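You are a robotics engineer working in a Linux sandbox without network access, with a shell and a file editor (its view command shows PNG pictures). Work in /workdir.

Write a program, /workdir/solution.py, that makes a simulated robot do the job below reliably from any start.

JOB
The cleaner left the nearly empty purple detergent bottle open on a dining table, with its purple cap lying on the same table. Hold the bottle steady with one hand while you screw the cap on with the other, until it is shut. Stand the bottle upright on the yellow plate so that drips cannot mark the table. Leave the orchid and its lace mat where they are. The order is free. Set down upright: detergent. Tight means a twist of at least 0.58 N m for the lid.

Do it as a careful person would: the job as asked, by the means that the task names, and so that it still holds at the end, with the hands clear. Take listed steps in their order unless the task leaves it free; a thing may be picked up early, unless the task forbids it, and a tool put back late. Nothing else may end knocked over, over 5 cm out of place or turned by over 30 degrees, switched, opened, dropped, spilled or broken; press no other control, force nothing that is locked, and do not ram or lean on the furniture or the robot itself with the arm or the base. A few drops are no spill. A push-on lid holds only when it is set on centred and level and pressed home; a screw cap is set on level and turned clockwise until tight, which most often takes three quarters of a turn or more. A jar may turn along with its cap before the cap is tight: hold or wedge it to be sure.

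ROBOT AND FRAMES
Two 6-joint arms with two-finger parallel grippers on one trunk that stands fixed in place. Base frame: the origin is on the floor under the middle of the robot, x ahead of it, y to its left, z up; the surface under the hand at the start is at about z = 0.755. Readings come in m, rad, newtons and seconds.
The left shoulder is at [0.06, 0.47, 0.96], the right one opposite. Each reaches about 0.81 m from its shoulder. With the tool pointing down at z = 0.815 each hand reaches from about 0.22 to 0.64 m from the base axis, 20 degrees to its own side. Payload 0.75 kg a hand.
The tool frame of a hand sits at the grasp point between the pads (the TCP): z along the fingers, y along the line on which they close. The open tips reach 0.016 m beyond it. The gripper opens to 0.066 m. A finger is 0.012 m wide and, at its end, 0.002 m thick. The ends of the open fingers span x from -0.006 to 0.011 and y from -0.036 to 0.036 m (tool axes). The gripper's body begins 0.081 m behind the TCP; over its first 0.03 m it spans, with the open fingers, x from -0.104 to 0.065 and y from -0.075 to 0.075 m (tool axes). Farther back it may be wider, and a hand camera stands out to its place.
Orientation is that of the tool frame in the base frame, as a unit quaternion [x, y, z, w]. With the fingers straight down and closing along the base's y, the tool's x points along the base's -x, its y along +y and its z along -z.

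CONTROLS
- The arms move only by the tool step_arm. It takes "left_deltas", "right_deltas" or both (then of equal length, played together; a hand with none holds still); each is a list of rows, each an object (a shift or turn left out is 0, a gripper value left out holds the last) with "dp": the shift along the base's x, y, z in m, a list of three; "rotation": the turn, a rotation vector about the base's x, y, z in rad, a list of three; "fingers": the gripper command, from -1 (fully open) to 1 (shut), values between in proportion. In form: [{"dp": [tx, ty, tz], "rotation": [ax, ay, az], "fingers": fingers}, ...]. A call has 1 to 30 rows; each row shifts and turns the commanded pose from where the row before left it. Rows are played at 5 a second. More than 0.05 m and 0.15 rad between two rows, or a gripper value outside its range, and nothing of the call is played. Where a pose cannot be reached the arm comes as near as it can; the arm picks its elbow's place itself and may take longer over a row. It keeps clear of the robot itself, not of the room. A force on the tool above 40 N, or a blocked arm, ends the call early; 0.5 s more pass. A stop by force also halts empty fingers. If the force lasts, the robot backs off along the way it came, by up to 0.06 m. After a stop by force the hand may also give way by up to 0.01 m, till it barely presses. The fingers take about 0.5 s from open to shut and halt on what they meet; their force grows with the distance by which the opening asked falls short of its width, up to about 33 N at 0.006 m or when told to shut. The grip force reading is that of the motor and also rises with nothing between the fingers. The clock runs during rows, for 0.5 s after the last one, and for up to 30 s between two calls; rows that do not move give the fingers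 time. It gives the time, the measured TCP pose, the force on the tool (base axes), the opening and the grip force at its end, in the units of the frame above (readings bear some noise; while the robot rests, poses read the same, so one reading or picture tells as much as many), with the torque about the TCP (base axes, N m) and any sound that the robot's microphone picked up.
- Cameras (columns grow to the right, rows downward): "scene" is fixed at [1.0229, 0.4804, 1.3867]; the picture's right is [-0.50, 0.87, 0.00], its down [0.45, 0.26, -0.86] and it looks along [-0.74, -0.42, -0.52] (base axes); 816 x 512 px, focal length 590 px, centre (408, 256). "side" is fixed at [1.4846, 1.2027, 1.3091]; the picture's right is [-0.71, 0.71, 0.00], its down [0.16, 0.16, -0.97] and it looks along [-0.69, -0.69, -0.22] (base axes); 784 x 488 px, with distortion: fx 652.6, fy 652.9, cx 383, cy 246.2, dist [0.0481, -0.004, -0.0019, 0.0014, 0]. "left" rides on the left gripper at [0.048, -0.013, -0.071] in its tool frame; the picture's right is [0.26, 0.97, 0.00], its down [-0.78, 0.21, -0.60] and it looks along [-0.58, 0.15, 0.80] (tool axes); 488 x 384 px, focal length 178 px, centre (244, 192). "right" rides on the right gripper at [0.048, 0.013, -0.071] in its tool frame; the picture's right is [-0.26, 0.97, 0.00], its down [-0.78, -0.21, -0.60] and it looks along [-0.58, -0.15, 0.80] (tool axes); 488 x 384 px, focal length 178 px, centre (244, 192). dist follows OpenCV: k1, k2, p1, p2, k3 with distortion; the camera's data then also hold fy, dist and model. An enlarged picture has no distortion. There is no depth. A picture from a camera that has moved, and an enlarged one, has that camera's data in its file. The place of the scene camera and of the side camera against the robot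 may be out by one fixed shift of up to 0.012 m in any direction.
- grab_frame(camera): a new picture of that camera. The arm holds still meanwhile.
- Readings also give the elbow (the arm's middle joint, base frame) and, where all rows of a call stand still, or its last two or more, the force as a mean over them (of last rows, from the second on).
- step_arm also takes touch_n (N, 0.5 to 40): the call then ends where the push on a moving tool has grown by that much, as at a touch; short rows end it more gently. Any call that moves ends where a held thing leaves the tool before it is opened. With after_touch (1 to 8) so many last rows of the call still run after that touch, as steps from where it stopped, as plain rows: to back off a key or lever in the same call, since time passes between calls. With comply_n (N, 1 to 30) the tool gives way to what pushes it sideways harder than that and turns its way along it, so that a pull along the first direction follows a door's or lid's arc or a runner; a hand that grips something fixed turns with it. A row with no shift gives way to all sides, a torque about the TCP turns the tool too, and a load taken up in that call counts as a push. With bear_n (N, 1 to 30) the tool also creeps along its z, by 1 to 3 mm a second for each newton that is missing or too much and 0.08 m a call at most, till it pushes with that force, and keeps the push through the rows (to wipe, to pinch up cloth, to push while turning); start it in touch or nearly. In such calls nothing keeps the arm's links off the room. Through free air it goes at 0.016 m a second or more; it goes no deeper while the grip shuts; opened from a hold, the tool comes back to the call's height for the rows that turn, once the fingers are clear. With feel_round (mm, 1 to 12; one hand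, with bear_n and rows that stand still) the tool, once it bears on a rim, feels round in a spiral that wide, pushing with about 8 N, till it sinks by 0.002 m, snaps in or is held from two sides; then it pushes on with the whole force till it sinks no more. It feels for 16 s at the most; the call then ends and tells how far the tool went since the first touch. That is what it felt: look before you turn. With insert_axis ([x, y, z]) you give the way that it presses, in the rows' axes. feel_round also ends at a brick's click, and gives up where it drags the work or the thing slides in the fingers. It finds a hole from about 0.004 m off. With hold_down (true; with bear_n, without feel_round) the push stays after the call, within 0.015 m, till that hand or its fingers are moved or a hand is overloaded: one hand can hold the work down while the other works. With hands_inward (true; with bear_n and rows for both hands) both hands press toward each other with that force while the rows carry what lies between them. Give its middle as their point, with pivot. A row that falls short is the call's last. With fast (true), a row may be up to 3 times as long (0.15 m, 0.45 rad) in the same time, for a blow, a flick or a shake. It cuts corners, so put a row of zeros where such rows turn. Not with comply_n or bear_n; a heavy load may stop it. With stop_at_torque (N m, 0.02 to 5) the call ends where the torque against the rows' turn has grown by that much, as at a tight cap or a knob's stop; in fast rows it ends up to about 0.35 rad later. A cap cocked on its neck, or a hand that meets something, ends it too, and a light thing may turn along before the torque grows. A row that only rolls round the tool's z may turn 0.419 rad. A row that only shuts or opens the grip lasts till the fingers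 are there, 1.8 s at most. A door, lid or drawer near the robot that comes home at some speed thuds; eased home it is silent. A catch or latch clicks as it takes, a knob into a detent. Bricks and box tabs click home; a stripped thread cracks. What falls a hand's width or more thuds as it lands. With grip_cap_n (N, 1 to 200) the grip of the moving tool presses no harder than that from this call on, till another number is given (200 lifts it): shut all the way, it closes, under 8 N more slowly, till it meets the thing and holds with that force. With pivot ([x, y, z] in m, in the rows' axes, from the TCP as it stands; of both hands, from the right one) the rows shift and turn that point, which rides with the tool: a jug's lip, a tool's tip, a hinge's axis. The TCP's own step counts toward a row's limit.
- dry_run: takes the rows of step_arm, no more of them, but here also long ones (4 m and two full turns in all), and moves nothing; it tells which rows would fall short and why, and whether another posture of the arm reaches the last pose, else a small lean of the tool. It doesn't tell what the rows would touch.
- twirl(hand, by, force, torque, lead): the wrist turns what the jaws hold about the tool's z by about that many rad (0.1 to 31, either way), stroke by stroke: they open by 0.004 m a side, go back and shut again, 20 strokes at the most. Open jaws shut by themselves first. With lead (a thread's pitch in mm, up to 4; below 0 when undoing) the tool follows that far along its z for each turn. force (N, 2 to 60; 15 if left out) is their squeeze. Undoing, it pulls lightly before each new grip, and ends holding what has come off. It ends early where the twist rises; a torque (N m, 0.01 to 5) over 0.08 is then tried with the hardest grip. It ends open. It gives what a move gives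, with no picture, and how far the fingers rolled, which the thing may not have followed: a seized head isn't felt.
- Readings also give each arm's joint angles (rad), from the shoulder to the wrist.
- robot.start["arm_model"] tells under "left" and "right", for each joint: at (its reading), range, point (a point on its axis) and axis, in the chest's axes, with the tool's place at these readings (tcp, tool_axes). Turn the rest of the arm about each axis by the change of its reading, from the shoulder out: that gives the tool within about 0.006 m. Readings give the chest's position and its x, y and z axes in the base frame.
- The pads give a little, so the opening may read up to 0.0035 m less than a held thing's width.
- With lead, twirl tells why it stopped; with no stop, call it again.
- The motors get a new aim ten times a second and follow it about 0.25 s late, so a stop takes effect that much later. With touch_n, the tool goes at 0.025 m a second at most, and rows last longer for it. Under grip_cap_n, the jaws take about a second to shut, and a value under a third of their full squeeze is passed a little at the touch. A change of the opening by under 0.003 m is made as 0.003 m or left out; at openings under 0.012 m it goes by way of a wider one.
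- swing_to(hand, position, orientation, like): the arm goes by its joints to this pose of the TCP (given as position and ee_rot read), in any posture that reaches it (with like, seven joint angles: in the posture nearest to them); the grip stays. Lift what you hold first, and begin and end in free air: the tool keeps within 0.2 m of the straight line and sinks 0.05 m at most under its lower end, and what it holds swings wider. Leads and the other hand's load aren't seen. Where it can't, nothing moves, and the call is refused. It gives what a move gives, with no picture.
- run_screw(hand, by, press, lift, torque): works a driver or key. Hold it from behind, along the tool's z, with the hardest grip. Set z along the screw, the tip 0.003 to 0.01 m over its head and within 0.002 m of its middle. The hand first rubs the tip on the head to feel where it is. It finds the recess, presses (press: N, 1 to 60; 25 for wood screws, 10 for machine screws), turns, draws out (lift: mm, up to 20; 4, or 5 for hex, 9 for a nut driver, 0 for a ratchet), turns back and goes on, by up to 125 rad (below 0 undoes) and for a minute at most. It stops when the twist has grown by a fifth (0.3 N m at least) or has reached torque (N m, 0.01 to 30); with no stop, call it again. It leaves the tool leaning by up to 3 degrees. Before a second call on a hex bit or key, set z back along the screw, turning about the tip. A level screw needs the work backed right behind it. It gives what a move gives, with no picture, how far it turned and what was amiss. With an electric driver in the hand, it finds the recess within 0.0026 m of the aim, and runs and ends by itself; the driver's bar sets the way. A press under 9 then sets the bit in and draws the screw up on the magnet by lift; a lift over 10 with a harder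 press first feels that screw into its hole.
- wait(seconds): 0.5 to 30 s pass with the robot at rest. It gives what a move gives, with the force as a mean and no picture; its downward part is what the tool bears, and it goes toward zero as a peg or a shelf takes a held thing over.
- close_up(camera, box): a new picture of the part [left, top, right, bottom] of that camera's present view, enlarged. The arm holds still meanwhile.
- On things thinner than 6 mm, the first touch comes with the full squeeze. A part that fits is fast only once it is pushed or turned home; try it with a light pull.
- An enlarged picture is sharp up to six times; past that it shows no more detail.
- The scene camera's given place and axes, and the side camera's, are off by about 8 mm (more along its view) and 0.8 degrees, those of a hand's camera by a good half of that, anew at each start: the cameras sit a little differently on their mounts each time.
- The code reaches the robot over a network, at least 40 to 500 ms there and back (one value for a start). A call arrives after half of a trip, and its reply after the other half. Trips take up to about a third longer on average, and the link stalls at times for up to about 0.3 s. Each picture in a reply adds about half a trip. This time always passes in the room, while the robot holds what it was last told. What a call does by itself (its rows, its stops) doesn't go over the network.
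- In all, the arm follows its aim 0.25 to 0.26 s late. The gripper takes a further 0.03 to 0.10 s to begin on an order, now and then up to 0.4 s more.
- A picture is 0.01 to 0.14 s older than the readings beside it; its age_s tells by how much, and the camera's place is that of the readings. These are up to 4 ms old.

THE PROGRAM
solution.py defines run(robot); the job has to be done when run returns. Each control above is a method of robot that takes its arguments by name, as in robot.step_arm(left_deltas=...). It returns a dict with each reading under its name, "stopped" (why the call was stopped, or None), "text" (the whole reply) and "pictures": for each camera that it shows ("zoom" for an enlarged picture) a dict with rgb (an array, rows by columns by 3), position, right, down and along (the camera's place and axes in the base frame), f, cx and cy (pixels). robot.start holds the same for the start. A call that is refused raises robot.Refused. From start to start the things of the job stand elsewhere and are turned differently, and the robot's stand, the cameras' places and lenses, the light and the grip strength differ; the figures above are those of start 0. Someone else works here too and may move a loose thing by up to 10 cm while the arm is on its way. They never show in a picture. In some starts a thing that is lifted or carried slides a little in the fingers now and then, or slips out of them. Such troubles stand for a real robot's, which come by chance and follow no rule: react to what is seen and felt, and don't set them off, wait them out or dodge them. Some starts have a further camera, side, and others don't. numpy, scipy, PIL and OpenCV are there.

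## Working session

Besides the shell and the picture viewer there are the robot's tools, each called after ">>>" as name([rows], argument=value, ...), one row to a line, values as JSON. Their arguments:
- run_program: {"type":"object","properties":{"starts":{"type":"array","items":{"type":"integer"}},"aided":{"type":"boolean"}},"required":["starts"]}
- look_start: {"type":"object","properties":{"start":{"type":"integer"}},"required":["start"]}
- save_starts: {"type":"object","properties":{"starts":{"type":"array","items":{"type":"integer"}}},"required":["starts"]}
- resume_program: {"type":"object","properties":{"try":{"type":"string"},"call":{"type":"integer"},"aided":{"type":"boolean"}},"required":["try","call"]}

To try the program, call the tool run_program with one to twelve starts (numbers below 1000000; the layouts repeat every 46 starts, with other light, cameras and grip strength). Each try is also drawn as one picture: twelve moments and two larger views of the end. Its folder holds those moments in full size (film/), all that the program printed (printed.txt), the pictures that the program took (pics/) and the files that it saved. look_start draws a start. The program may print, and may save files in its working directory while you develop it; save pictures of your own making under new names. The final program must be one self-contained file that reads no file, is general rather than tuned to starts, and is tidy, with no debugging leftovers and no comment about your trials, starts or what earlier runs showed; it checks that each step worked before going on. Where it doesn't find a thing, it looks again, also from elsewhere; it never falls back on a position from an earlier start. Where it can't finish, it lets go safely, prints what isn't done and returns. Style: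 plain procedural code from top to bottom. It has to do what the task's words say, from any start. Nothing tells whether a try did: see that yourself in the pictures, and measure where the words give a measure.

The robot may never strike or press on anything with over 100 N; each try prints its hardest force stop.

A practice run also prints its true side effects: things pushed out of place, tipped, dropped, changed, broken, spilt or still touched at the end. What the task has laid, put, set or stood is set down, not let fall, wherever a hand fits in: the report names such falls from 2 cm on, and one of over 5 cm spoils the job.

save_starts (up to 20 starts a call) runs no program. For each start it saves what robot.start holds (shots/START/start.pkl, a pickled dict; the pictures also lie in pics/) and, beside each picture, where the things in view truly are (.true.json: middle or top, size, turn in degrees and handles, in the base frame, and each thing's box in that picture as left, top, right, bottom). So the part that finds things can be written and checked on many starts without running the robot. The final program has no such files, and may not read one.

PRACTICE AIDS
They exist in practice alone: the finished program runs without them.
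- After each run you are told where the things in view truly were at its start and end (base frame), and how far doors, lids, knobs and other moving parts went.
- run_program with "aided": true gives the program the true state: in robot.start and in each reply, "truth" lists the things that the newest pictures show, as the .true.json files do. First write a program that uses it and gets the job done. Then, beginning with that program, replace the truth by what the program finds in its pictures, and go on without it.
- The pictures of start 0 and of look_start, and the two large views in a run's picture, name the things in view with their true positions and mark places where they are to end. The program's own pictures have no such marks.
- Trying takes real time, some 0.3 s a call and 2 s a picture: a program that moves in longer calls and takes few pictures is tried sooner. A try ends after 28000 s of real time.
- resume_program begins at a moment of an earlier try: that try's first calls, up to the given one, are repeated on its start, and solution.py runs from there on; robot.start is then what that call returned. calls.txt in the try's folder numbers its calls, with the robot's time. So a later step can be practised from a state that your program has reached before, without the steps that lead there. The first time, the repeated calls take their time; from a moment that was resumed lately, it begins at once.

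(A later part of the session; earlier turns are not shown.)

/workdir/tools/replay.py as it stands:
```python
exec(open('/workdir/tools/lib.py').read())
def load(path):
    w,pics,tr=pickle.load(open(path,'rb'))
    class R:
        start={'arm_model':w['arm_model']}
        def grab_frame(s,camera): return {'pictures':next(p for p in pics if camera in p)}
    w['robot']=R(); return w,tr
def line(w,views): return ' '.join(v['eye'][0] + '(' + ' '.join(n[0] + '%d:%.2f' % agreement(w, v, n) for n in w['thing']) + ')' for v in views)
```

```bash
cd /workdir && cat src/30_survey.py src/40_arms.py
```

```text
def support(w, views, name):
    """How well the views bear out a thing's pose: points on its edges, less some for the others."""
    rated = [agreement(w, view, name, 0.003) for view in views]
    return sum(np.sqrt(count) * (share - 0.35) for count, share in rated)


def resting(w, T):
    """A thing at the place of T, upright on the table or on the plate."""
    on_floor = "plate" in w["thing"] and gap(T, w["thing"]["plate"]) < PLATE_RADIUS
    return standing(*T[:2, 3], yaw_of(T), TABLE_Z + PLATE_FLOOR * on_floor)


def candidates(w, view, name):
    """The likeliest poses of a thing in one view. A bottle that is steadied cannot have been moved."""
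    if name == "bottle" and is_steadied(w):
        return []
    w["thing"].pop(name, None)
    T, score = search(w, view, name, standing(0.45, 0.1))
    if name != "bottle":
        return [T] if score > 0.3 else []
    tried = [search(w, view, name, standing(*T[:2, 3], yaw)) for yaw in np.arange(12) * np.pi / 6]
    tried.sort(key=lambda found: -found[1])
    return [P for T, score in tried[:3] if score > 0.3 for P in (T, T @ pose(turn=np.pi * UP))]


def locate(w, views, name):
    """Search the whole table for a thing; where it is not found, it is left as it was."""
    tried = [(support(w, views, name), w["thing"][name])] if name in w["thing"] else []
    for view in views:
        for T in candidates(w, view, name):
            w["thing"][name] = T if name == "plate" else resting(w, T)
            fit(w, [view], {name: ON_TABLE}, (0.015, 0.01, 0.008, 0.006))
            count, share = agreement(w, view, name, 0.004)
            if count >= 12 and share > (0.3 if name == "bottle" else 0.5):
                tried.append((support(w, views, name), w["thing"][name]))
    if name == "bottle":                        # it may lean, in the hand or on the plate's rim
        for _, T in tried[:1] + sorted(tried[1:], key=lambda found: -found[0])[:3]:
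            w["thing"][name] = T
            fit(w, views, {name: doubt(0.01, 0.05, 0.15, 0.003)}, (0.025, 0.02, 0.015, 0.01, 0.006, 0.004))
            tried.append((support(w, views, name) - 1.5, w["thing"][name]))
    w["thing"].pop(name, None)
    if tried:
        w["thing"][name] = max(tried, key=lambda found: found[0])[1]


def view_quality(w, view):
    """The share of all outlines in a view that lies on edges; 0 if too little is in view."""
    rated = [agreement(w, view, name) for name in w["thing"]]
    total = sum(count for count, _ in rated)
    return sum(count * share for count, share in rated) / total if total >= 25 else 0.0


def align_hand(w, view):
    """Fit a hand's error to its camera's view, from the expected value or from rough ones."""
    hand, best = view["eye"], (0.4, w["expected"][view["eye"]])
    w["error"][hand] = best[1]
    for start in [best[1], *aim_camera(w, view)]:
        if best[0] < 0.85:
            w["error"][hand] = start
            fit(w, [view], {hand: hand_doubt(w, hand), **dict.fromkeys(w["thing"], FIXED)},
                (0.02, 0.015, 0.01, 0.006, 0.004, 0.002))
            best = max(best, (view_quality(w, view), w["error"][hand]), key=lambda tried: tried[0])
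    w["error"][hand] = best[1]
    follow_hands(w)


def is_seen(w, views, name):
    return name in w["thing"] and any(
        count >= 15 and share > 0.6 for count, share in (agreement(w, view, name) for view in views))


def is_belied(w, views, name):
    """Whether a view that should show much of a thing does not show it where it is thought to be."""
    return name not in w["thing"] or any(
        count >= 30 and share < 0.6 for count, share in (agreement(w, view, name, 0.002) for view in views))


def find_in_hand(w, views, name):
    """Find a held thing that has slid or swung between the fingers, which it can do only along the pads."""
    hand, start = w["held"][name][0], w["thing"][name]
    tool = true_tool(w, hand)
    x, y, z = tool[:3, :3].T
    ways = np.array([np.r_[0.004 * x, 0, 0, 0], np.r_[0.004 * z, 0, 0, 0],
                     0.06 * np.r_[np.cross(y, start[:3, 3] - apply(tool, (0, 0, PAD))), y]])
    best = support(w, views, name) + 1, start
    for slide in (0, 0.008, 0.016, 0.024):
        w["held"][name] = hand, np.linalg.inv(tool) @ raised(start, -slide)
        fit(w, views, {name: ways.T @ ways + IN_HAND}, (0.008, 0.006, 0.004, 0.002))
        if is_seen(w, views, name) and support(w, views, name) > best[0]:
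            best = support(w, views, name), w["thing"][name]
    w["held"][name] = hand, np.linalg.inv(tool) @ best[1]
    follow_hands(w)


def is_steadied(w):
    """Whether the right hand holds the bottle's handle."""
    return abs(w["now"]["right_width"] - HANDLE_WIDTH) < 0.005


def all_doubts(w):
    doubts = {name: IN_HAND if name in w["held"] else AS_FOUND for name in w["thing"]}
    if "bottle" in doubts and is_steadied(w):
        doubts["bottle"] = STEADIED
    return {**doubts, **{hand: hand_doubt(w, hand) for hand in HANDS}}


def belief(w):
    return {key: dict(w[key]) for key in ("thing", "error", "held")}


def find_anew(w, views):
    """Find what has moved: first with the fixed camera, then with those of the hands."""
    loose = [name for name in w["shape"] if name not in w["held"]]
    for name in loose:
        if is_belied(w, views[:1], name):
            locate(w, views[:1], name)
    for view in views[1:]:
        align_hand(w, view)
    for name in w["shape"]:
        if is_belied(w, views, name) or not is_seen(w, views, name):
            (locate if name in loose else find_in_hand)(w, views, name)
    for _ in range(2):
        fit(w, views, all_doubts(w))


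def look(w):
    """Bring the things' poses and the hands' errors up to date; w["seen"] tells what was seen."""
    w["error"].update({hand: w["expected"][hand] for hand in HANDS})
    follow_hands(w)
    views = [make_view(w, eye, photograph(w, eye)) for eye in EYES[:2 if is_steadied(w) else 3]]
    before = belief(w)
    fit(w, views, all_doubts(w))
    if any(is_belied(w, views, name) or not is_seen(w, views, name) for name in w["shape"]):
        unmoved, merit = belief(w), sum(support(w, views, name) for name in w["thing"])
        w.update(before)
        find_anew(w, views)
        if sum(support(w, views, name) for name in w["thing"]) < merit:
            w.update(unmoved)
    w["seen"] = {name for name in w["thing"] if is_seen(w, views, name)}
    w["sighted"] = {view["eye"] for view in views if view_quality(w, view) > 0.6}
    for view in views[1:]:
        if view_quality(w, view) > 0.75 and "scene" in w["sighted"]:
            note_sighting(w, view["eye"])
    return views


def look_closely(w):
    """Look, then fit again with an enlarged picture of the bottle's neck."""
    views = look(w)
    views[0] = enlarge(w, views[0], apply(w["thing"]["bottle"], (0, 0, NECK_TOP)), 0.06) or views[0]
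    doubts = {**all_doubts(w), "cap": doubt(0.001, 0.03), "bottle": AS_FOUND}
    fit(w, views, doubts, (0.004, 0.003, 0.002, 0.001, 0.0007))
    w["seen"] |= {name for name in w["thing"] if is_seen(w, views, name)}
    return views


def calibrate(w, first):
    """Fit the mounts of the hands' cameras, then the errors of all cameras and the things together."""
    pictures = {eye: photograph(w, eye) for eye in EYES}
    for hand in HANDS:
        calibrate_mount(w, hand, [first[hand], make_view(w, hand, pictures[hand])])
    views = [make_view(w, eye, pictures[eye]) for eye in EYES]
    cameras = {"scene": doubt(0.006, 0.008), **{hand: hand_doubt(w, hand) for hand in HANDS}}
    for asked in (views[:1], views):
        for name in SHAPES:
            locate(w, asked, name)
        things = dict.fromkeys(w["thing"], ON_TABLE)
        fit(w, asked, {**cameras, **things}, (0.008, 0.005, 0.003, 0.002))
        for view in views[1:]:
            align_hand(w, view)
        fit(w, views, {**cameras, **things}, (0.01, 0.008, 0.006, 0.004, 0.003, 0.002))
    for view in views[1:]:
        if view_quality(w, view) > 0.6:
            note_sighting(w, view["eye"])


# ---------------------------------------------------------------- the arms

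def tool_pose(place, heading, tilt=0.0):
    """Fingers down, then tilted up toward the heading; they close across the heading."""
    return pose(place, heading * UP) @ pose(turn=(0, -tilt, 0)) @ FINGERS_DOWN


def backed(T, distance):
    return T @ pose((0, 0, -distance))


def as_read(w, hand, T):
    return nudged(T, -w["error"][hand])


def bearing(w, hand, point):
    x, y = (np.asarray(point)[:2] - w["shoulder"][hand][:2])
    return np.arctan2(y, x)


def comfort(w, hand, T):
    """How far a tool pose lies inside the arm's limits; below 0 it is out of reach."""
    T = as_read(w, hand, T)
    wrist = backed(T, HAND_LENGTH)[:3, 3]
    span = np.linalg.norm(wrist - w["shoulder"][hand])
    rise = np.arcsin((wrist[2] - w["shoulder"][hand][2]) / span)
    bend = np.arccos(min(span / ARM_LENGTH, 1))
    forearm = Rotation.from_euler("ZY", [bearing(w, hand, wrist), bend - rise]).as_matrix()
    x, y, z = (forearm.T @ T[:3, :3]).T
    roll, pitch, twist = np.arctan2(z[1], -z[2]), np.arccos(np.clip(z[0], -1, 1)), np.arctan2(y[0], -x[0])
    return min((0.975 * ARM_LENGTH - span) * 10, rise + bend - 0.2, pitch - 0.25, 2.15 - pitch,
               2.95 - abs(roll), 2.95 - abs(twist))


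def path(w, hand, start, end, pace):
    """Poses from start to end, at most pace apart, that turn the way the wrist can."""
    ends = []
    for T in (start, end):
        turn = Rotation.from_matrix((T @ FINGERS_DOWN)[:3, :3])
        ahead = bearing(w, hand, T[:3, 3])
        heading = ahead + wrap(2 * np.arctan2(*turn.as_quat()[2:]) - ahead)
        ends.append(np.r_[T[:3, 3], heading, (Rotation.from_rotvec(-heading * UP) * turn).as_rotvec()])
    way = ends[1] - ends[0]
    length = max(np.linalg.norm(way[:3]), (abs(way[3]) + np.linalg.norm(way[4:])) / 4)
    return [pose(p[:3], p[3] * UP) @ pose(turn=p[4:]) @ FINGERS_DOWN
            for p in np.linspace(*ends, int(length / pace) + 2)]


def clearance(w, hand, poses, names):
    """The least distance from the hand at these poses to the table, the named things and the other hand."""
    other = true_tool(w, HANDS[hand == "left"])
    points = np.concatenate([apply(other, HAND_CORNERS)] + [
        apply(w["thing"][n], stack[:, ::3]).reshape(-1, 3)
        for n in names for stack in w["shape"][n] + (NECK if n == "bottle" else [])])
    least = np.inf
    for T in poses:
        local = apply(np.linalg.inv(T), points)[:, None]
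        outside = np.maximum(np.maximum(HAND_BOXES[:, 0] - local, local - HAND_BOXES[:, 1]), 0)
        least = min(least, np.sqrt((outside ** 2).sum(axis=2).min()),
                    apply(T, HAND_CORNERS)[:, 2].min() - TABLE_Z)
    return least


def take_reply(w, reply):
    """Keep the readings, and let what is held follow its hand. False after a stop or a loss."""
    w["now"] = reply
    for hand in HANDS:
        expected = expected_error(w, hand)
        w["error"][hand] = w["error"][hand] + expected - w["expected"][hand]
        w["expected"][hand] = expected
    lost = [name for name, (hand, _) in w["held"].items() if reply[hand + "_width"] < 0.03]
    for name in lost:
        print(f"The {name} slipped out of the fingers.")
        del w["held"][name], w["thing"][name]
    follow_hands(w)
    return not (reply["stopped"] or lost)


def step_arms(w, **arguments):
    try:
        return take_reply(w, w["robot"].step_arm(**arguments))
    except w["robot"].Refused as reason:
        print("A move was refused:", reason)
        return False


def play(w, hand, rows, **options):
    return all(step_arms(w, **{hand + "_deltas": rows[k:k + 30]}, **options) for k in range(0, len(rows), 30))


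def row(change):
    return {"dp": [float(v) for v in change[:3]], "rotation": [float(v) for v in change[3:]]}


def move(w, hand, targets, pace=FREE_PACE, **options):
    poses = [true_tool(w, hand)]
    for target in targets:
        poses += path(w, hand, poses[-1], target, pace)[1:]
    poses = [as_read(w, hand, T) for T in poses]
    return play(w, hand, [row(difference(b, a)) for a, b in zip(poses, poses[1:])] + [{}], **options)


def settle(w, hand, target, tolerance, tries=2):
    """Make up for the joints' friction with a few small moves. Returns the distance that is left.

    The shoulder sticks most, so height counts a third.
    """
    for attempt in range(tries + 1):
        miss = difference(as_read(w, hand, target), read_tool(w, hand))
        left = max(np.linalg.norm(miss[:2]), abs(miss[2]) / 3, 0.04 * np.linalg.norm(miss[3:]))
        miss[2] *= abs(miss[2]) > 3 * tolerance
        count = int(np.linalg.norm(miss * (1, 1, 1, 0.1, 0.1, 0.1)) / SLOW_PACE) + 1
        if left < tolerance or attempt == tries or not play(w, hand, [row(0.75 * miss / count)] * count + [{}]):
            return left


def set_fingers(w, hand, opening, force=200):
    """Open or shut the fingers; returns how wide they end."""
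    play(w, hand, [{"fingers": 1 - 2 * opening / OPENING}, {}], grip_cap_n=force)
    return w["now"][hand + "_width"]


def overhead(w, hand, T):
    """T raised to the travelling height, and drawn toward the shoulder until it is in reach."""
    T = raised(T, max(TRAVEL_Z - T[2, 3], 0))
    inward = -0.01 * pose(turn=bearing(w, hand, T[:3, 3]) * UP)[:3, 0]
    drawn_in = [nudged(T, np.r_[k * inward, 0, 0, 0]) for k in range(16)]
    return next((P for P in drawn_in if comfort(w, hand, P) > 0), T)


def route(w, hand, target):
    """The poses of a way to target that is in reach and clear, or None."""
    start = true_tool(w, hand)
    names = [name for name in w["thing"] if name not in w["held"] or w["held"][name][0] != hand]
    room = min(0.03, 0.7 * clearance(w, hand, [start, target], names))
    high = overhead(w, hand, start), overhead(w, hand, target)
    for stops in ([target], [high[1], target], [high[0], target], [*high, target]):
        poses = [P for a, b in zip([start] + stops, stops) for P in path(w, hand, a, b, 0.9 * FREE_PACE)[1:]]
        if min(comfort(w, hand, P) for P in poses) > -0.08 and clearance(w, hand, poses, names) >= room:
            return poses
    return None


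def travel(w, hand, target):
    way = route(w, hand, target)
    return way is not None and move(w, hand, way)


def watch_pose(w, hand, shift=0.0):
    """Where a hand waits, out of the way, with its camera on the table; shift takes it along y."""
    place, towards = np.array(WATCH[hand]) + [(0, shift / 2, 0), (0, 2 * shift, 0)]
    x, y, z = towards - place
    return tool_pose(place, np.arctan2(y, x), np.arctan2(np.hypot(x, y), -z))
```

```bash
cd /workdir && cat src/50_steps.py
```

```text
# ---------------------------------------------------------------- picking up and setting down

def passes_others(w, name, poses):
    """Whether a thing that is carried low through these poses keeps clear of the bottle and the cap."""
    if "cap" not in w["thing"]:
        return True
    pairs = [(T, w["thing"]["cap"]) if name == "bottle" else (w["thing"]["bottle"], T) for T in poses]
    offsets = np.array([apply(np.linalg.inv(bottle), cap[:3, 3])[:2] for bottle, cap in pairs])
    room = np.linalg.norm(np.maximum(abs(offsets) - (0.05, 0.018), 0), axis=1) - 0.025 - CAP_WIDTH / 2
    return room.min() >= min(0.012, room[0] - 0.001)


def hold_of(w, name):
    """The height on a thing's axis at which it is grasped, and its width there."""
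    if name == "cap":
        return CAP_GRIP, CAP_WIDTH
    return (NECK_GRIP, NECK_WIDTH) if "cap" in w["shape"] else (SEAT_Z + CAP_GRIP, CAP_WIDTH)


def plan_carry(w, name, hands, goals):
    """The easiest grasp of a thing that can take it to one of the goals.

    goals holds (cost, pose) pairs. Returns the hand, the tool's pose in the thing's frame and the
    goal, or None.
    """
    T, height, options = w["thing"][name], hold_of(w, name)[0], []
    others = [n for n in w["thing"] if n not in (name, "plate")]
    for hand, tilt, turn in product(hands, np.radians(np.arange(0, 51, 10)), YAWS - np.pi):
        grip = backed(tool_pose(height * UP, bearing(w, hand, T[:3, 3]) + turn - yaw_of(T), tilt), PAD)
        start = T @ grip
        ease = min(comfort(w, hand, P) for P in (backed(start, HOVER), raised(start, LIFT)))
        if ease > 0 and clearance(w, hand, [start, backed(start, HOVER)], others) > 0.007:
            for cost, goal in goals:
                least = min(ease, comfort(w, hand, raised(goal @ grip, HOVER)))
                spin = abs(wrap(yaw_of(goal) - yaw_of(T)))
                cost += tilt + 0.1 * abs(turn) + (0.05 + 0.5 * tilt) * spin - 2 * min(least, 0.2)
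                options += [(cost, hand, grip, goal)] if least > 0 else []
    for _, hand, grip, goal in sorted(options, key=lambda option: option[0])[:300]:
        way = path(w, hand, raised(T @ grip, LIFT), raised(goal @ grip, LIFT), 0.02)
        if (min(comfort(w, hand, P) for P in way) > 0 and clearance(w, hand, way, others) > 0.009
                and passes_others(w, name, [P @ np.linalg.inv(grip) for P in way])
                and route(w, hand, backed(T @ grip, HOVER))):
            return hand, grip, goal
    return None


def has_moved(w, things):
    """Whether anything is no longer where it was."""
    changes = [difference(w["thing"][name], T) for name, T in things.items() if name in w["thing"]]
    return len(changes) < len(things) or any(
        np.linalg.norm(change[:3]) > 0.012 or np.linalg.norm(change[3:]) > 0.25 for change in changes)


def reach_for(w, hand, name, grip):
    """Bring the open fingers round a thing, by sight. False if anything moves or the hand is stopped."""
    things = dict(w["thing"])
    way = route(w, hand, backed(things[name] @ grip, HOVER))
    if way is None:
        return False
    for k in range(0, len(way), 5):
        if k:
            look(w)
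        if has_moved(w, things) or not move(w, hand, way[k:k + 5]):
            return False
    for distance in (HOVER, 0.7 * HOVER):
        settle(w, hand, backed(w["thing"][name] @ grip, distance), 0.003)
        look(w)
        if name not in w["seen"] or hand not in w["sighted"] or has_moved(w, things):
            return False
    target = w["thing"][name] @ grip
    settle(w, hand, backed(target, 0.6 * HOVER), 0.0015)
    return move(w, hand, [target], SLOW_PACE) and settle(w, hand, target, 0.002) < 0.004


def pinch(w, hand, width):
    """Shut the fingers. True if they hold something of this width."""
    return abs(set_fingers(w, hand, 0) + 0.001 - width) < 0.004


def pick(w, hand, name, grip):
    """Take hold of a thing by its cap or neck. True if it is held."""
    if reach_for(w, hand, name, grip) and pinch(w, hand, hold_of(w, name)[1]):
        w["held"][name] = hand, np.linalg.inv(true_tool(w, hand)) @ w["thing"][name]
    return name in w["held"]


def let_go(w, hand):
    """Open the fingers and draw the hand back along them until it is clear of the things."""
    w["held"] = {name: hold for name, hold in w["held"].items() if hold[0] != hand}
    was_shut = w["now"][hand + "_width"] < OPENING - 0.004
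    set_fingers(w, hand, OPENING)
    target = backed(true_tool(w, hand), HOVER + 0.005)
    for attempt in range(3):
        if (was_shut and attempt == 0) or clearance(w, hand, [true_tool(w, hand)], w["thing"]) < 0.015:
            move(w, hand, [target], CARRY_PACE)


def withdraw(w, hand):
    """Bring a hand, open and empty, to its waiting place."""
    if w["now"][hand + "_width"] < OPENING - 0.004:
        let_go(w, hand)
    for _ in range(3):
        if np.linalg.norm(true_tool(w, hand)[:3, 3] - WATCH[hand][0]) > 0.04:
            travel(w, hand, watch_pose(w, hand))


def tool_for(w, name, T):
    """The pose of the holding hand that puts a thing at T."""
    return T @ np.linalg.inv(w["held"][name][1])


def lift(w, name, height):
    """Raise a held thing straight up to a height; the joints' friction eats part of each move."""
    start = w["thing"].get(name)
    for _ in range(4):
        if name in w["held"] and w["thing"][name][2, 3] < height - 0.007:
            move(w, w["held"][name][0], [tool_for(w, name, raised(start, height - start[2, 3]))], CARRY_PACE)
    return name in w["held"]


def set_down(w, name, goal):
    """Lower a held thing on to goal until it bears there."""
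    hand = w["held"][name][0]
    settle(w, hand, tool_for(w, name, raised(goal, 0.012)), 0.002)
    for _ in range(4):
        if name in w["held"] and w["thing"][name][2, 3] > goal[2, 3] + 0.001:
            play(w, hand, [{}] * 8, bear_n=2, insert_axis=[0, 0, -1])
    if name in w["held"]:
        w["thing"][name] = standing(*w["thing"][name][:2, 3], yaw_of(w["thing"][name]), goal[2, 3])


def carry(w, name, hand, grip, goal):
    """Pick a thing up, carry it low in short stretches with a look after each, and set it down at goal.

    A goal on the plate follows the plate.
    """
    withdraw(w, HANDS[hand == "left"])
    plated = gap(goal, w["thing"]["plate"]) < 0.01
    height = goal[2, 3] + LIFT
    if pick(w, hand, name, grip):
        for _ in range(14):
            if not lift(w, name, height):
                break
            look(w)
            T = w["thing"][name]
            if T[2, 3] < TABLE_Z + 0.012:       # it has slid down between the fingers: take it anew
                goal, plated = resting(w, T), False
            goal = on_plate(w, yaw_of(goal)) if plated else goal
            if gap(T, goal) < 0.012 and abs(wrap(yaw_of(T) - yaw_of(goal))) < 0.15:
                break
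            if T[2, 3] > height - 0.01:
                ends = [tool_for(w, name, standing(*P[:2, 3], yaw_of(P), height)) for P in (T, goal)]
                move(w, hand, [path(w, hand, *ends, 0.01)[:10][-1]], CARRY_PACE)
        if name in w["held"]:
            set_down(w, name, goal)
    let_go(w, hand)


def bring(w, name, hands, goals):
    """Carry a thing to one of the goals, given as (cost, pose). False if no way is found."""
    plan = plan_carry(w, name, hands, goals)
    if plan:
        carry(w, name, *plan)
    return plan is not None
```

```bash
cd /workdir && cat src/60_run.py
```

```text
# ---------------------------------------------------------------- getting ready

def wake(robot):
    """Bring the hands to their waiting places, calibrate the cameras and find the things."""
    start = robot.start
    w = {"robot": robot, "now": start, "shape": dict(SHAPES), "thing": {}, "held": {},
         "error": dict.fromkeys(EYES, np.zeros(6)), "expected": dict.fromkeys(EYES, np.zeros(6)),
         "sightings": {hand: {} for hand in HANDS}, "told_mount": {"scene": np.eye(4)}, "shoulder": {},
         "seen": set(), "sighted": set(), "turned": 0.0, "asked": TIGHT, "tight": False}
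    for hand in HANDS:
        camera = reported_camera(start["pictures"][hand])
        w["told_mount"][hand] = np.linalg.inv(read_tool(w, hand)) @ camera
        w["shoulder"][hand] = np.add(start["chest position"], start["arm_model"][hand]["point"][1])
    w["mount"] = dict(w["told_mount"])
    first = {eye: make_view(w, eye, start["pictures"][eye]) for eye in EYES}
    locate(w, [first["scene"]], "plate")
    if "plate" in w["thing"]:
        w["landmark"] = w["thing"].pop("plate")
    for hand in ("right", "left"):
        move(w, hand, [watch_pose(w, hand)])
    calibrate(w, first)
    return w


def check_cap(w):
    """Look. If a bottle that should be capped is bare and the cap lies about, count it as loose again."""
    views, bare = look(w), dict(w, shape=dict(SHAPES))
    if "bottle" in w["thing"] and "cap" not in w["shape"]:
        if support(bare, views, "bottle") > support(w, views, "bottle"):
            locate(bare, views, "cap")
        if "cap" in w["thing"]:
            print("The cap has come off the neck.")
            w.update(shape=bare["shape"], turned=0.0, tight=False)


def find_things(w):
    """Look, if need be also from elsewhere. True if the places of all things are known."""
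    check_cap(w)
    if is_steadied(w) and ("bottle" not in w["seen"] or lean_of(w["thing"]["bottle"]) > 0.05):
        withdraw(w, "right")                    # let it stand level again
        check_cap(w)
    for shift in (0, 0.12, -0.12):
        if w["seen"] != set(w["shape"]):
            for hand in HANDS:
                if w["now"][hand + "_width"] > OPENING - 0.004:
                    travel(w, hand, watch_pose(w, hand, shift))
            check_cap(w)
    if "plate" in w["thing"]:
        w.setdefault("landmark", w["thing"]["plate"])
    return len(w["thing"]) == len(w["shape"])


def on_plate(w, yaw):
    return standing(*w["thing"]["plate"][:2, 3], yaw, TABLE_Z + PLATE_FLOOR)


def table_spots(w, xs, ys):
    """Places on the table, counted from where the plate stood at first."""
    return [standing(*w["landmark"][:2, 3] + offset, WORK_YAW) for offset in product(xs, ys)]


def free_spots(w, name):
    """Other places on the table with room for a thing."""
    radius = {"bottle": 0.075, "cap": 0.04, "plate": PLATE_RADIUS}
    return [T for T in table_spots(w, (-0.11, -0.05, 0.01), np.arange(-0.4, 0.06, 0.05))
            if all(gap(T, P) > (0.04 if other == name else radius[name] + radius[other])
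                   for other, P in w["thing"].items())]


def turned_all_ways(spots):
    return [(cost, T @ pose(turn=yaw * UP)) for cost, T in spots for yaw in YAWS]


def shift(w, name, toward):
    """Move a thing with either hand to a free spot, the nearer to a place the better."""
    return bring(w, name, HANDS, turned_all_ways((10 * gap(T, toward), T) for T in free_spots(w, name))[::2])


def handle_grip():
    return backed(tool_pose(HANDLE_AT, np.pi, np.pi / 2 - 0.25), -0.002)


def work_ease(w, T):
    """How well a bottle at T suits the right hand at its handle and the left hand over its neck."""
    over = tool_pose(apply(T, (0, 0, NECK_TOP + 0.06)), bearing(w, "left", T[:3, 3]))
    return min(comfort(w, "left", over), comfort(w, "right", T @ handle_grip()),
               10 * (gap(T, w["thing"]["plate"]) - PLATE_RADIUS - 0.07))


def work_place(w):
    spots = table_spots(w, np.arange(-0.11, -0.03, 0.01), np.arange(-0.35, -0.05, 0.01))
    return max(spots, key=lambda T: work_ease(w, T))


def at_work_place(w):
    """Whether the bottle stands well enough; with a loose cap on it, it is not lifted if that can be helped."""
    bottle, place = w["thing"]["bottle"], work_place(w)
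    if "cap" not in w["shape"]:
        return work_ease(w, bottle) > 0
    return (gap(bottle, place) < 0.03 and abs(wrap(yaw_of(bottle) - WORK_YAW)) < 0.3
            and work_ease(w, bottle) > work_ease(w, place) - 0.12)


def upright_grip(w, cap):
    """The left tool's pose, in the frame of a cap at this pose, for a grasp from straight above.

    None if that is out of reach, or if the cap is in the bottle's way.
    """
    if gap(cap, work_place(w)) > 0.15:
        for turn in sorted(YAWS - np.pi, key=abs)[:13]:
            tool = backed(tool_pose(apply(cap, (0, 0, CAP_GRIP)), bearing(w, "left", cap[:3, 3]) + turn), PAD)
            way = [raised(tool, height) for height in np.arange(0, 0.21, 0.05)]
            if min(comfort(w, "left", P) for P in way) > 0 and clearance(w, "left", way, ["bottle"]) > 0.009:
                return np.linalg.inv(cap) @ tool
    return None


def stage_cap(w):
    """Move the cap to where it can be taken from straight above: on the plate, if that is in reach."""
    for spots in ([on_plate(w, 0)], free_spots(w, "cap")):
        if bring(w, "cap", ["left"], turned_all_ways((0, T) for T in spots if upright_grip(w, T) is not None)):
            return True
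    return (not at_work_place(w) and bring_bottle(w)) or shift(w, "cap", w["landmark"]) or shift(
        w, "bottle", standing(0, -0.2))


def bring_bottle(w):
    """Stand the bottle where both hands reach it, its handle toward the right hand; if need be in stages."""
    withdraw(w, "right")
    place = work_place(w)
    goals = [(1.5 * min(abs(yaw), 0.6) + 0.1 * abs(yaw), place @ pose(turn=yaw * UP)) for yaw in YAWS - np.pi]
    return bring(w, "bottle", HANDS, goals) or shift(w, "bottle", place)


def hold_bottle(w):
    withdraw(w, "left")
    if not (reach_for(w, "right", "bottle", handle_grip()) and pinch(w, "right", HANDLE_WIDTH)):
        let_go(w, "right")


# ---------------------------------------------------------------- the cap

def cap_offset(w):
    """The cap's foot in the bottle's frame, and how far the cap leans against the bottle."""
    T = np.linalg.inv(w["thing"]["bottle"]) @ w["thing"]["cap"]
    return T[:3, 3], lean_of(T)


def slide_of(w):
    """How far the held cap has slid out toward the fingertips."""
    return max(w["held"]["cap"][1][2, 3] - CAP_GRIP - PAD, 0)


def is_secure(w):
    """Whether the cap is held, and has neither tipped nor slid far between the fingers."""
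    return "cap" in w["held"] and lean_of(w["held"]["cap"][1] @ FINGERS_DOWN) < 0.14 and slide_of(w) < 0.013


def over_neck(w, height):
    """The left tool's pose that holds the cap this high over the neck, on a slope that ends on its axis.

    Down that slope each joint keeps turning one way, so its friction does not put the hand off. The
    fingers close along the arm, since the cap cannot tip that way if it catches on the rim.
    """
    bottle = w["thing"]["bottle"]
    heading = bearing(w, "left", bottle[:3, 3])
    spin = yaw_of(w["thing"]["cap"]) - yaw_of(true_tool(w, "left") @ FINGERS_DOWN) + heading + np.pi / 2
    aside = apply(pose(turn=heading * UP), (0.35, 0.25, 0)) * (height - 0.004) * (1 + 30 * height)
    return tool_for(w, "cap", pose(aside) @ bottle @ pose((0, 0, NECK_TOP + height), (spin - yaw_of(bottle)) * UP))


def line_up(w, tolerance):
    """Bring the held cap just over the neck, by sight. True if it is centred and level there."""
    height = 0.04
    if not (is_secure(w) and lift(w, "cap", TABLE_Z + NECK_TOP + 0.035)):
        return False
    for step in range(16):
        if not (is_secure(w) and move(w, "left", [over_neck(w, height)], SLOW_PACE if step else CARRY_PACE)):
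            break
        if step == 0 or cap_offset(w)[0][2] < NECK_TOP + 0.011:
            look_closely(w)
        foot, lean = cap_offset(w)
        height = min(foot[2] - NECK_TOP, 0.045)
        if height < 0.006:
            return np.linalg.norm(foot[:2]) < tolerance and lean < 0.035 and {"bottle", "cap"} <= w["seen"]
        height = max(min(0.75 * height, height - 0.003), 0.004)
    return False


def seat(w):
    """Press the cap down the neck; if it catches, feel round, then turn it backward.

    True if it sits low and level.
    """
    for turn, press in ((0, {"bear_n": 5}), (0, {"bear_n": 8, "feel_round": 3}), (-0.4, {"bear_n": 6}),
                        (-0.4, {"bear_n": 6})):
        if "cap" in w["held"] and cap_offset(w)[0][2] > SEAT_Z + 0.005:
            play(w, "left", [row(np.r_[0, 0, 0, -turn / 15 * UP])] * 15, **press)
    if "cap" not in w["held"]:
        return False
    look_closely(w)
    foot, lean = cap_offset(w)
    return foot[2] < SEAT_Z + 0.006 and lean < 0.1


def put_back(w, grasp):
    """Set the cap down where the left hand took it, at this pose, so that it can be taken anew."""
    if "cap" in w["held"]:
        grip = backed(tool_pose(CAP_GRIP * UP, 0), PAD + slide_of(w))
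        home = resting(w, grasp @ np.linalg.inv(grip))
        if gap(home, w["thing"]["plate"]) < PLATE_RADIUS + CAP_WIDTH / 2:
            home = on_plate(w, yaw_of(home))
        w["held"]["cap"] = "left", np.linalg.inv(grip)
        follow_hands(w)
        for _ in range(3):
            if lift(w, "cap", TABLE_Z + NECK_TOP + 0.025):
                high = raised(home, w["thing"]["cap"][2, 3] - home[2, 3])
                if move(w, "left", [high @ grip, raised(home, LIFT) @ grip], CARRY_PACE):
                    break
    if "cap" in w["held"]:
        set_down(w, "cap", home)


def put_cap_on(w):
    """Fetch the cap and set it on the neck; from then on it counts as a part of the bottle."""
    if pick(w, "left", "cap", upright_grip(w, w["thing"]["cap"])):
        grasp = true_tool(w, "left")
        if any(line_up(w, tolerance) for tolerance in (0.001, 0.001, 0.0012, 0.0012, 0.0016, 0.002)) and seat(w):
            del w["held"]["cap"], w["thing"]["cap"], w["shape"]["cap"]
            w["shape"]["bottle"] = SHAPES["bottle"] + [SHAPES["cap"][0] + SEAT_Z * UP]
        else:
            put_back(w, grasp)
    let_go(w, "left")


def wrist(w):
    """The left wrist's angle; it falls as the hand turns clockwise."""
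    return w["now"]["left_joint angles"][6]


def roll(w, angle, **options):
    """Turn the left hand clockwise about the direction of its fingers."""
    count = int(abs(angle) / 0.1) + 1
    turn = read_tool(w, "left")[:3, 2] * angle / count
    return play(w, "left", [row(np.r_[0, 0, 0, turn])] * count + [{}], **options)


def twist(w):
    """The clockwise twist of the left hand, as a mean of a few readings."""
    readings = []
    for _ in range(3):
        take_reply(w, w["robot"].wait(seconds=0.5))
        readings.append(-np.dot(w["now"]["left_torque"], read_tool(w, "left")[:3, 2]))
    return np.mean(readings)


def both_hold(w):
    return is_steadied(w) and abs(w["now"]["left_width"] - CAP_WIDTH) < 0.0035


def play_both(w, changes):
    left, right = ([row(change / 2)] * 2 + [{}] for change in changes)
    return step_arms(w, left_deltas=left, right_deltas=right)


def tighten(w):
    """Turn on in small steps while the twist grows, then take the strain off. True if it got tight.

    The arms give way to the twist, so each step also presses both hands back to their places. Where
    the pads slide on the cap, less of a margin has to do.
    """
    places = np.array([w["now"][hand + "_position"] for hand in HANDS])
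    strain, felt, most = np.zeros((2, 6)), [0.0], 0.0
    for step in range(30):
        if most >= w["asked"] or (most < SNUG and step > 8) or wrist(w) < -WRIST_TURN or not both_hold(w):
            break
        push = np.zeros((2, 6))
        push[:, :2] = (places - [w["now"][hand + "_position"] for hand in HANDS])[:, :2].clip(-0.003, 0.003)
        strain += push
        push[0, 3:] = read_tool(w, "left")[:3, 2] * 0.03 * (felt[-1] < w["asked"])
        play_both(w, push)
        felt.append(twist(w))
        most = max(most, np.mean(felt[-2:]) * both_hold(w))
        if felt[-1] < felt[-2] - 0.15:
            w["asked"] = max(w["asked"] - 0.05, TIGHT_ENOUGH)
    play_both(w, -strain)
    for _ in range(10):
        if twist(w) < SNUG:
            break
        roll(w, -0.03)
    return most >= w["asked"]


def screw_cap(w):
    """Turn the cap by one stroke of the wrist, and tighten it if it comes home."""
    bottle = w["thing"]["bottle"]
    heading = bearing(w, "left", bottle[:3, 3]) + WRIST_TURN - 0.1
    grip = np.linalg.inv(bottle) @ backed(tool_pose(apply(bottle, (0, 0, SEAT_Z + CAP_GRIP)), heading), PAD)
    if reach_for(w, "left", "bottle", grip) and pinch(w, "left", CAP_WIDTH):
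        for _ in range(6):
            room = wrist(w) + WRIST_TURN - 1.0          # the rest is kept for tightening
            if room < 0.1 or w["tight"] or not both_hold(w):
                break
            before = wrist(w)
            free = roll(w, min(room, 2.8), stop_at_torque=SNUG, bear_n=4) and twist(w) < SNUG
            w["turned"] += before - wrist(w)
            if not free and w["turned"] < LEAST_TURN:   # cocked: back out of the thread and start again
                roll(w, -min(w["turned"] + 0.5, WRIST_TURN - wrist(w)))
                w["turned"] = 0.0
            elif not free:
                w["tight"] = tighten(w)
    let_go(w, "left")


# ---------------------------------------------------------------- the job

def stand_on_plate(w):
    withdraw(w, "right")
    look(w)
    return bring(w, "bottle", HANDS, turned_all_ways([(0, on_plate(w, 0))])) or shift(w, "bottle", w["landmark"])


def is_on_plate(w):
    return ({"bottle", "plate"} <= w["seen"] and gap(w["thing"]["bottle"], w["thing"]["plate"]) < 0.02
            and lean_of(w["thing"]["bottle"]) < 0.05)


def run(robot):
    w = wake(robot)
    for _ in range(24):
        if not find_things(w) or (w["tight"] and is_on_plate(w)):
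            break
        if w["tight"]:
            stand_on_plate(w)
        elif "cap" in w["thing"] and upright_grip(w, w["thing"]["cap"]) is None:
            stage_cap(w)
        elif not is_steadied(w) and not at_work_place(w):
            bring_bottle(w)
        elif not is_steadied(w):
            hold_bottle(w)
        elif "cap" in w["thing"]:
            put_cap_on(w)
        else:
            screw_cap(w)
    for hand in HANDS:
        withdraw(w, hand)
    look(w)
    print("The cap is tight." if w["tight"] else "Not done: the cap is not screwed on tight.")
    print("The bottle stands on the plate." if is_on_plate(w) else "Not done: the bottle is not on the plate.")
```

```bash
cd /workdir && cat tools/dev.py tools/allbad.py tools/showbad.py tools/build.sh; ls runs/024_start63 | head -100; tail -30 runs/024_start63/dev.txt | cut -c1-260
```

```text
# ================= dev only
import pickle, time, os
np.set_printoptions(precision=1, suppress=True, linewidth=220)
_NAME = {'laundry detergent': 'bottle', 'lid': 'cap', 'waffle plate': 'plate'}
_D = {'truth': {}, 'n': 0, 'calls': 0, 'pics': [], 'log': open('dev.txt', 'w')}
def log(*a):
    print(*a, file=_D['log'], flush=True)
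class Proxy:
    def __init__(s, r): s.r = r; s.start = r.start; s.Refused = r.Refused
    def __getattr__(s, k):
        def f(**kw):
            try:
                rep = getattr(s.r, k)(**kw)
            except Exception as e:
                log('   REFUSED', k, e); raise
            _D['calls'] += 1
            for t in rep.get('truth') or []:
                if t['name'] in _NAME: _D['truth'][_NAME[t['name']]] = t
            if k == 'wait':
                pass
            elif k not in ('grab_frame', 'close_up', 'dry_run'):
                h = kw.get('hand') or ('left' if 'left_deltas' in kw or k == 'wait' else 'right')
                rows = kw.get(h + '_deltas', [])
                log('   #%d' % _D['calls'], k, h, len(rows), np.sum([r.get('dp', [0, 0, 0]) for r in rows] + [[0, 0, 0]], axis=0) * 1000,
                    {a: b for a, b in kw.items() if 'deltas' not in a and a != 'hand'} or '', [r['fingers'] for r in rows if 'fingers' in r] or '',
                    't', rep['clock'], 'p', np.array(rep[h + '_position']) * 1000, 'z', np.degrees(Rotation.from_quat(rep[h + '_ee_rot']).as_matrix()[:2, 2]), 'F', np.array(rep[h + '_wrist_force']), 'M', rep[h + '_torque'], 'w', rep[h + '_width'], rep[h + '_grip_force'],
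                    'STOP ' + str(rep['stopped'])[:130] if rep['stopped'] else '')
                extra = [l for l in rep['text'].split('\n') if not l.startswith(('left_', 'right_', 'chest', 'clock', 'stopped')) and 'joints allow' not in l]
                if extra: log('      TEXT', ' | '.join(extra)[:700])
            else:
                _D['pics'].append(rep['pictures'])
            return rep
        return f
def overlay(w, view):
    im = view['rgb'].astype(np.uint8).copy(); im[view['hidden'] > 0] = im[view['hidden'] > 0] * 0.8 + (25, 0, 0)
    for n, P, N, off, found, sz in match_outlines(w, view, list(w['thing']), .0025):
        px = project(view, apply(np.linalg.inv(camera_of(w, view)) @ w['thing'][n], P))
        for a, o, f in zip(px, off, found):
            cv2.circle(im, tuple(np.round(a).astype(int)), 1 if im.shape[1] > 600 else 0, (0, 255, 0) if f and abs(o) < max(1, .0015 / sz) else (255, 0, 0), -1)
    return im
def report(w, views, tag):
    _D['n'] += 1
    log('LOOK', _D['n'], tag, 'seen', sorted(w['seen']), 'sighted', sorted(w['sighted']), 'held', list(w['held']),
        *[v['eye'][0] + '(' + ' '.join(n[0] + '%d:%.2f' % agreement(w, v, n) for n in w['thing']) + ')' for v in views])
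    log('     err', *[(h[0], np.r_[w['error'][h][:3] * 1000, np.degrees(w['error'][h][3:])]) for h in HANDS], 'dev', *[np.r_[(w['error'][h] - w['expected'][h])[:3] * 1000, np.degrees((w['error'][h] - w['expected'][h])[3:])] for h in HANDS], 'cpu %.1f' % _D['cpu'])
    for n, (h, g) in w['held'].items(): log('      GRIP', n, g[:3, 3] * 1000, np.degrees(g[:3, 2]))
    for n, T in w['thing'].items():
        t = _D['truth'].get(n); mid = apply(T, (0, 0, {'bottle': .114, 'cap': .02, 'plate': .007}[n]))
        log('     ', n, T[:3, 3] * 1000, 'yaw %.0f lean %.1f' % (np.degrees(yaw_of(T)), np.degrees(lean_of(T))),
            *(('| true', np.array(t['centre']) * 1000, 'off', (mid - t['centre']) * 1000, 'yaw', t['yaw'], 'tilt', t['tilt'], t['foot_top_z']) if t else ()))
    ims = [overlay(w, v) for v in views]
    ims = [cv2.resize(i, (i.shape[1] * 384 // i.shape[0], 384), interpolation=cv2.INTER_AREA) for i in ims]
    cv2.imwrite('look%02d.jpg' % _D['n'], np.hstack(ims)[..., ::-1], [1, 92])
def save(w, name):
    log('SAVE', name, 'after call', _D['calls'])
    pickle.dump({k: v for k, v in w.items() if k != 'robot'}, open(name + '.pkl', 'wb'))
def load(robot, path):
    w = pickle.load(open(path, 'rb')); w['robot'] = robot; return w
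_look = look
def look(w, *a, **k):
    import inspect
    import copy
    before = copy.deepcopy({k: v for k, v in w.items() if k not in ('robot', 'now')}); before['now'] = {k: v for k, v in w['now'].items() if k != 'pictures'}
    _D['pics'] = []
    before['arm_model'] = w['robot'].start['arm_model']; t0 = time.process_time()
    views = _look(w, *a, **k); _D['cpu'] = time.process_time() - t0
    if w['seen'] != set(w['shape']) or len(w['sighted']) < len(views): pickle.dump((before, _D['pics'], dict(_D['truth'])), open('bad%02d.pkl' % (_D['n'] + 1), 'wb'))
    if 'cap' not in w['shape'] and 'bottle' in w['thing'] and inspect.stack()[1].function == 'check_cap': log('  CAPCHECK %.1f' % (support(w, views, 'bottle') - support(dict(w, shape=dict(SHAPES)), views, 'bottle')))
    report(w, views, inspect.stack()[1].function); return views
_plan = plan_carry
def plan_carry(w, name, *a):
    t = time.process_time(); p = _plan(w, name, *a)
    if p:
        G = w['thing'][name] @ p[1]
        log('PLAN', name, p[0], 'tilt %.0f' % np.degrees(np.pi - lean_of(G)), 'heading %.0f' % np.degrees(yaw_of(G @ FINGERS_DOWN)), 'goal', p[2][:3, 3] * 1000, '%.0f' % np.degrees(yaw_of(p[2])), '%.1fs' % (time.process_time() - t))
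    else: log('PLAN', name, 'none')
    return p
def rel(w):
    d = np.linalg.inv(w['thing']['bottle']) @ w['thing']['cap']; R = w['thing']['bottle'][:3, :3]
    g = w['held']['cap'][1] if 'cap' in w['held'] else np.eye(4)
    log('   REL cap on neck', R @ (d[:3, 3] - (0, 0, NECK_TOP)) * 1000, 'lean', np.degrees(R @ (d[:3, 2] - UP))[:2], 'cap in hand', g[:3, 3] * 1000, np.degrees(g[:2, 2]), 'tool lean', np.degrees(-true_tool(w, 'left')[:2, 2]))

def _wrap(name, after=None, saving=False):
    f = globals()[name]
    def g(w, *a, **k):
        if saving:
            _D['step'] = _D.get('step', 0) + 1; log('STEP', name); save(w, 's%02d_%s' % (_D['step'], name))
        out = f(w, *a, **k)
        if after: after(w, out)
        return out
    globals()[name] = g
for _n in ('stage_cap', 'bring_bottle', 'hold_bottle', 'put_cap_on', 'screw_cap', 'stand_on_plate'): _wrap(_n, saving=True)
for _n in ('reach_for', 'pinch', 'line_up', 'seat', 'tighten'): _wrap(_n, lambda w, out, n=_n: log('  RESULT', n, out))
def _tw(w, out):
    t = _D['truth']; log('      twist %.2f j7 %.2f' % (out, wrist(w)), 'right', np.array(w['now']['right_position']) * 1000, w['now']['right_width'], 'left', np.array(w['now']['left_position']) * 1000, w['now']['left_width'], 'rF', np.array(w['now']['right_wrist_force']), 'cap', t.get('cap', {}).get('yaw'), 'bottle', t.get('bottle', {}).get('yaw'), t.get('bottle', {}).get('tilt'))
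_wrap('twist', _tw)
_wrap('find_anew', lambda w, out: log('     ANEW'))
_wrap('look_closely', lambda w, out: (rel(w) if 'cap' in w['thing'] else 0, report(w, out, 'zoom')))
_run = run
def run(robot):
    global wake
    if RESUME: wake = lambda robot: load(robot, RESUME)
    _run(Proxy(robot))
RESUME = None
exec(open('/workdir/tools/replay.py').read())
for p in sys.argv[1:]:
    w,tr=load(p); t=time.time(); g={n:h[1].copy() for n,h in w['held'].items()}; v=look(w)
    offs=[(n[0],(apply(T,(0,0,{'bottle':.114,'cap':.02,'plate':.007}[n]))-tr[n]['centre'])*1000) for n,T in w['thing'].items() if n in tr and n!='plate']
    print(p[5:-4],sorted(n[0] for n in w['seen']),sorted(n[0] for n in w['sighted']),line(w,v),*[f'{a}{b}' for a,b in offs],*[difference(w['held'][n][1],g[n])*(1000,1000,1000,57,57,57) for n in g],'%.1fs'%(time.time()-t))
exec(open('/workdir/tools/replay.py').read())
ims=[]
for p in sys.argv[1:]:
    w,tr=load(p); vs=look(w)
    for v in vs[:2]:
        im=overlay(w,v)
        if v['eye']=='scene':
            c=project(v,apply(np.linalg.inv(camera_of(w,v)),apply(w['thing']['bottle'],(0,0,.1)))).astype(int)
            im=im[max(c[1]-125,0):c[1]+115,max(c[0]-130,0):c[0]+175]
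        ims.append(im)
sheet(ims,4,size=(440,346))
#!/bin/bash
# usage: build.sh [extra files...]
cd /workdir; cat src/[0-9]*.py "$@" > solution.py; python3 -c "import ast;ast.parse(open('solution.py').read())"; wc -l solution.py
bad62.pkl
bad63.pkl
calls.txt
dev.txt
film
film.png
look01.jpg
look02.jpg
look03.jpg
look04.jpg
look05.jpg
look06.jpg
look07.jpg
look08.jpg
look09.jpg
look10.jpg
look11.jpg
look12.jpg
look13.jpg
look14.jpg
look15.jpg
look16.jpg
look17.jpg
look18.jpg
look19.jpg
look20.jpg
look21.jpg
look22.jpg
look23.jpg
look24.jpg
look25.jpg
look26.jpg
look27.jpg
look28.jpg
look29.jpg
look30.jpg
look31.jpg
look32.jpg
look33.jpg
look34.jpg
look35.jpg
look36.jpg
look37.jpg
look38.jpg
look39.jpg
look40.jpg
look41.jpg
look42.jpg
look43.jpg
look44.jpg
look45.jpg
look46.jpg
look47.jpg
look48.jpg
look49.jpg
look50.jpg
look51.jpg
look52.jpg
look53.jpg
look54.jpg
look55.jpg
look56.jpg
look57.jpg
look58.jpg
look59.jpg
look60.jpg
look61.jpg
look62.jpg
look63.jpg
look64.jpg
look65.jpg
look66.jpg
look67.jpg
look68.jpg
look69.jpg
look70.jpg
look71.jpg
look72.jpg
look73.jpg
pics
printed.txt
s01_stage_cap.pkl
s02_bring_bottle.pkl
s03_hold_bottle.pkl
s04_put_cap_on.pkl
s05_screw_cap.pkl
s06_screw_cap.pkl
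s07_stand_on_plate.pkl
s08_stand_on_plate.pkl
solution.py
   #368 step_arm left 2 [ 1.7 -0.9  7.8]   t 471.4 p [ 519.6  335.7 1016.9] z [ 0.  -4.7] F [ -0.3   1.4 -11.1] M [0.01, -0.34, 0.01] w 0.0558 33.1 
LOOK 70 carry seen ['bottle', 'plate'] sighted ['left', 'right', 'scene'] held ['bottle'] s(p206:1.00 b181:0.87) l(p123:0.97 b292:0.97) r(p74:0.97 b45:0.96)
     err ('l', array([-4. ,  3.9,  0.9,  2. ,  0.3, -1.7])) ('r', array([ 3.5,  2.4,  1.1,  0. , -1. ,  0.3])) dev [-1.1 -0.9  0.9 -0.1 -0.3  0. ] [ 0.7  1.1  0.2  0.1  0.1 -0.1] cpu 0.3
      GRIP bottle [  0.2  -1.3 224.7] [ -0.2   0.4 -57.3]
      plate [529.8 339.3 755.3] yaw -1 lean 0.2
      bottle [513.4 327.7 793.5] yaw -104 lean 3.2
   #372 step_arm left 3 [13.7 -0.6 -2.1]   t 474.4 p [ 530.7  335.4 1030.6] z [ 2.6 -2.6] F [-21.2   6.9 -10.5] M [-0.19, -0.25, 0.05] w 0.0558 32.9 
LOOK 71 carry seen ['bottle', 'plate'] sighted ['left', 'right', 'scene'] held ['bottle'] s(p204:1.00 b177:0.91) l(p127:1.00 b291:0.96) r(p76:0.92 b46:0.85)
     err ('l', array([-4. ,  4.3,  0.7,  2.1,  0.3, -1.4])) ('r', array([ 3.4,  2.4,  1. , -0. , -1.1,  0.4])) dev [-1.2 -0.6  0.5 -0.1 -0.3  0.1] [ 0.6  1.1  0.2  0.1  0.  -0.1] cpu 0.2
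      GRIP bottle [  0.5  -1.6 224.3] [ -0.3   0.5 -57.3]
      plate [529.9 339.4 755.5] yaw -0 lean 0.2
      bottle [534.5 336.1 807.2] yaw -104 lean 2.0
   #376 step_arm left 9 [  1.9  -0.3 -27. ]   t 478.7 p [ 534.5  334.9 1007.7] z [ 1.9 -2. ] F [ 1.8 -0.1  3.9] M [-0.06, 0.3, 0.02] w 0.0558 33.0 
   #377 step_arm left 4 [-1.   0.1 -9.9]   t 480.3 p [533.1 334.9 999. ] z [ 0.9 -1.8] F [1.5 0.3 3.4] M [0.11, 0.3, -0.05] w 0.0558 32.9 
   #378 step_arm left 8 [0 0 0] {'bear_n': 2, 'insert_axis': [0, 0, -1]}  t 482.7 p [532.9 334.9 987.2] z [ 1.  -1.8] F [ 0.8 -0.3  3.6] M [0.1, 0.27, -0.02] w 0.0558 33.1 
   #379 step_arm left 8 [0 0 0] {'bear_n': 2, 'insert_axis': [0, 0, -1]}  t 485.1 p [531.9 334.8 983.7] z [ 0.7 -1.7] F [-18.1   4.3  -7.1] M [-0.1, -0.38, -0.03] w 0.0558 32.5 
   #380 step_arm left 8 [0 0 0] {'bear_n': 2, 'insert_axis': [0, 0, -1]}  t 487.5 p [532.4 334.7 983.7] z [ 0.9 -1.8] F [-10.7   2.7  -3.7] M [-0.13, -0.61, -0.01] w 0.0558 33.2 
   #381 step_arm left 8 [0 0 0] {'bear_n': 2, 'insert_axis': [0, 0, -1]}  t 489.9 p [532.3 334.7 983.8] z [ 0.9 -1.8] F [-12.7   3.2  -3.7] M [-0.07, -0.53, -0.01] w 0.0558 33.4 
   #382 step_arm left 2 [0 0 0] {'grip_cap_n': 200} [-1.0] t 491.4 p [532.3 334.7 983.8] z [ 0.8 -1.7] F [-3.4  0.6  0.7] M [0.11, 0.03, 0.04] w 0.0655 0.0 
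   #383 step_arm left 6 [-0.4 -0.3 55. ]   t 493.4 p [ 532.7  334.7 1041.6] z [ 1.1 -1.8] F [-23.    6.6 -10.3] M [0.03, -0.31, 0.02] w 0.0655 0.2 
  CAPCHECK 10.4
LOOK 72 check_cap seen ['bottle', 'plate'] sighted ['left', 'right', 'scene'] held [] s(p206:1.00 b224:0.84) l(p170:1.00 b318:0.98) r(p77:0.79 b68:0.87)
     err ('l', array([-3.7,  4.4,  0.4,  2.1,  0.5, -1.4])) ('r', array([ 3.7,  2.9,  0.6, -0. , -1. ,  0.3])) dev [-0.9 -0.5  0.  -0.  -0.2  0. ] [ 0.8  1.4 -0.   0.1  0.1 -0.1] cpu 0.2
      plate [530.1 339.5 755.6] yaw -0 lean 0.2
      bottle [527.4 338.7 759.3] yaw -106 lean 0.1
   #387 step_arm left 12 [-209.   -69.1   38. ]   t 498.3 p [ 325.4  265.1 1078.3] z [ 24.3 -27.4] F [11.7 -5.5  5.2] M [0.22, 0.24, -0.08] w 0.0655 0.0 
LOOK 73 run seen ['bottle', 'plate'] sighted ['left', 'right', 'scene'] held [] s(p206:1.00 b239:0.88) l(p80:0.99 b283:0.75) r(p76:0.89 b66:0.86)
     err ('l', array([-1.1,  3.1, -4.6,  2.7, -0.7, -2. ])) ('r', array([ 3.6,  2.7,  0.7, -0. , -0.9,  0.3])) dev [ 0.5 -0.4 -2.  -0.  -0.2 -0.1] [ 0.7  1.3  0.   0.1  0.1 -0.1] cpu 0.2
      plate [529.9 339.4 755.3] yaw -0 lean 0.2
      bottle [527.2 339.  759.9] yaw -106 lean 0.1
```

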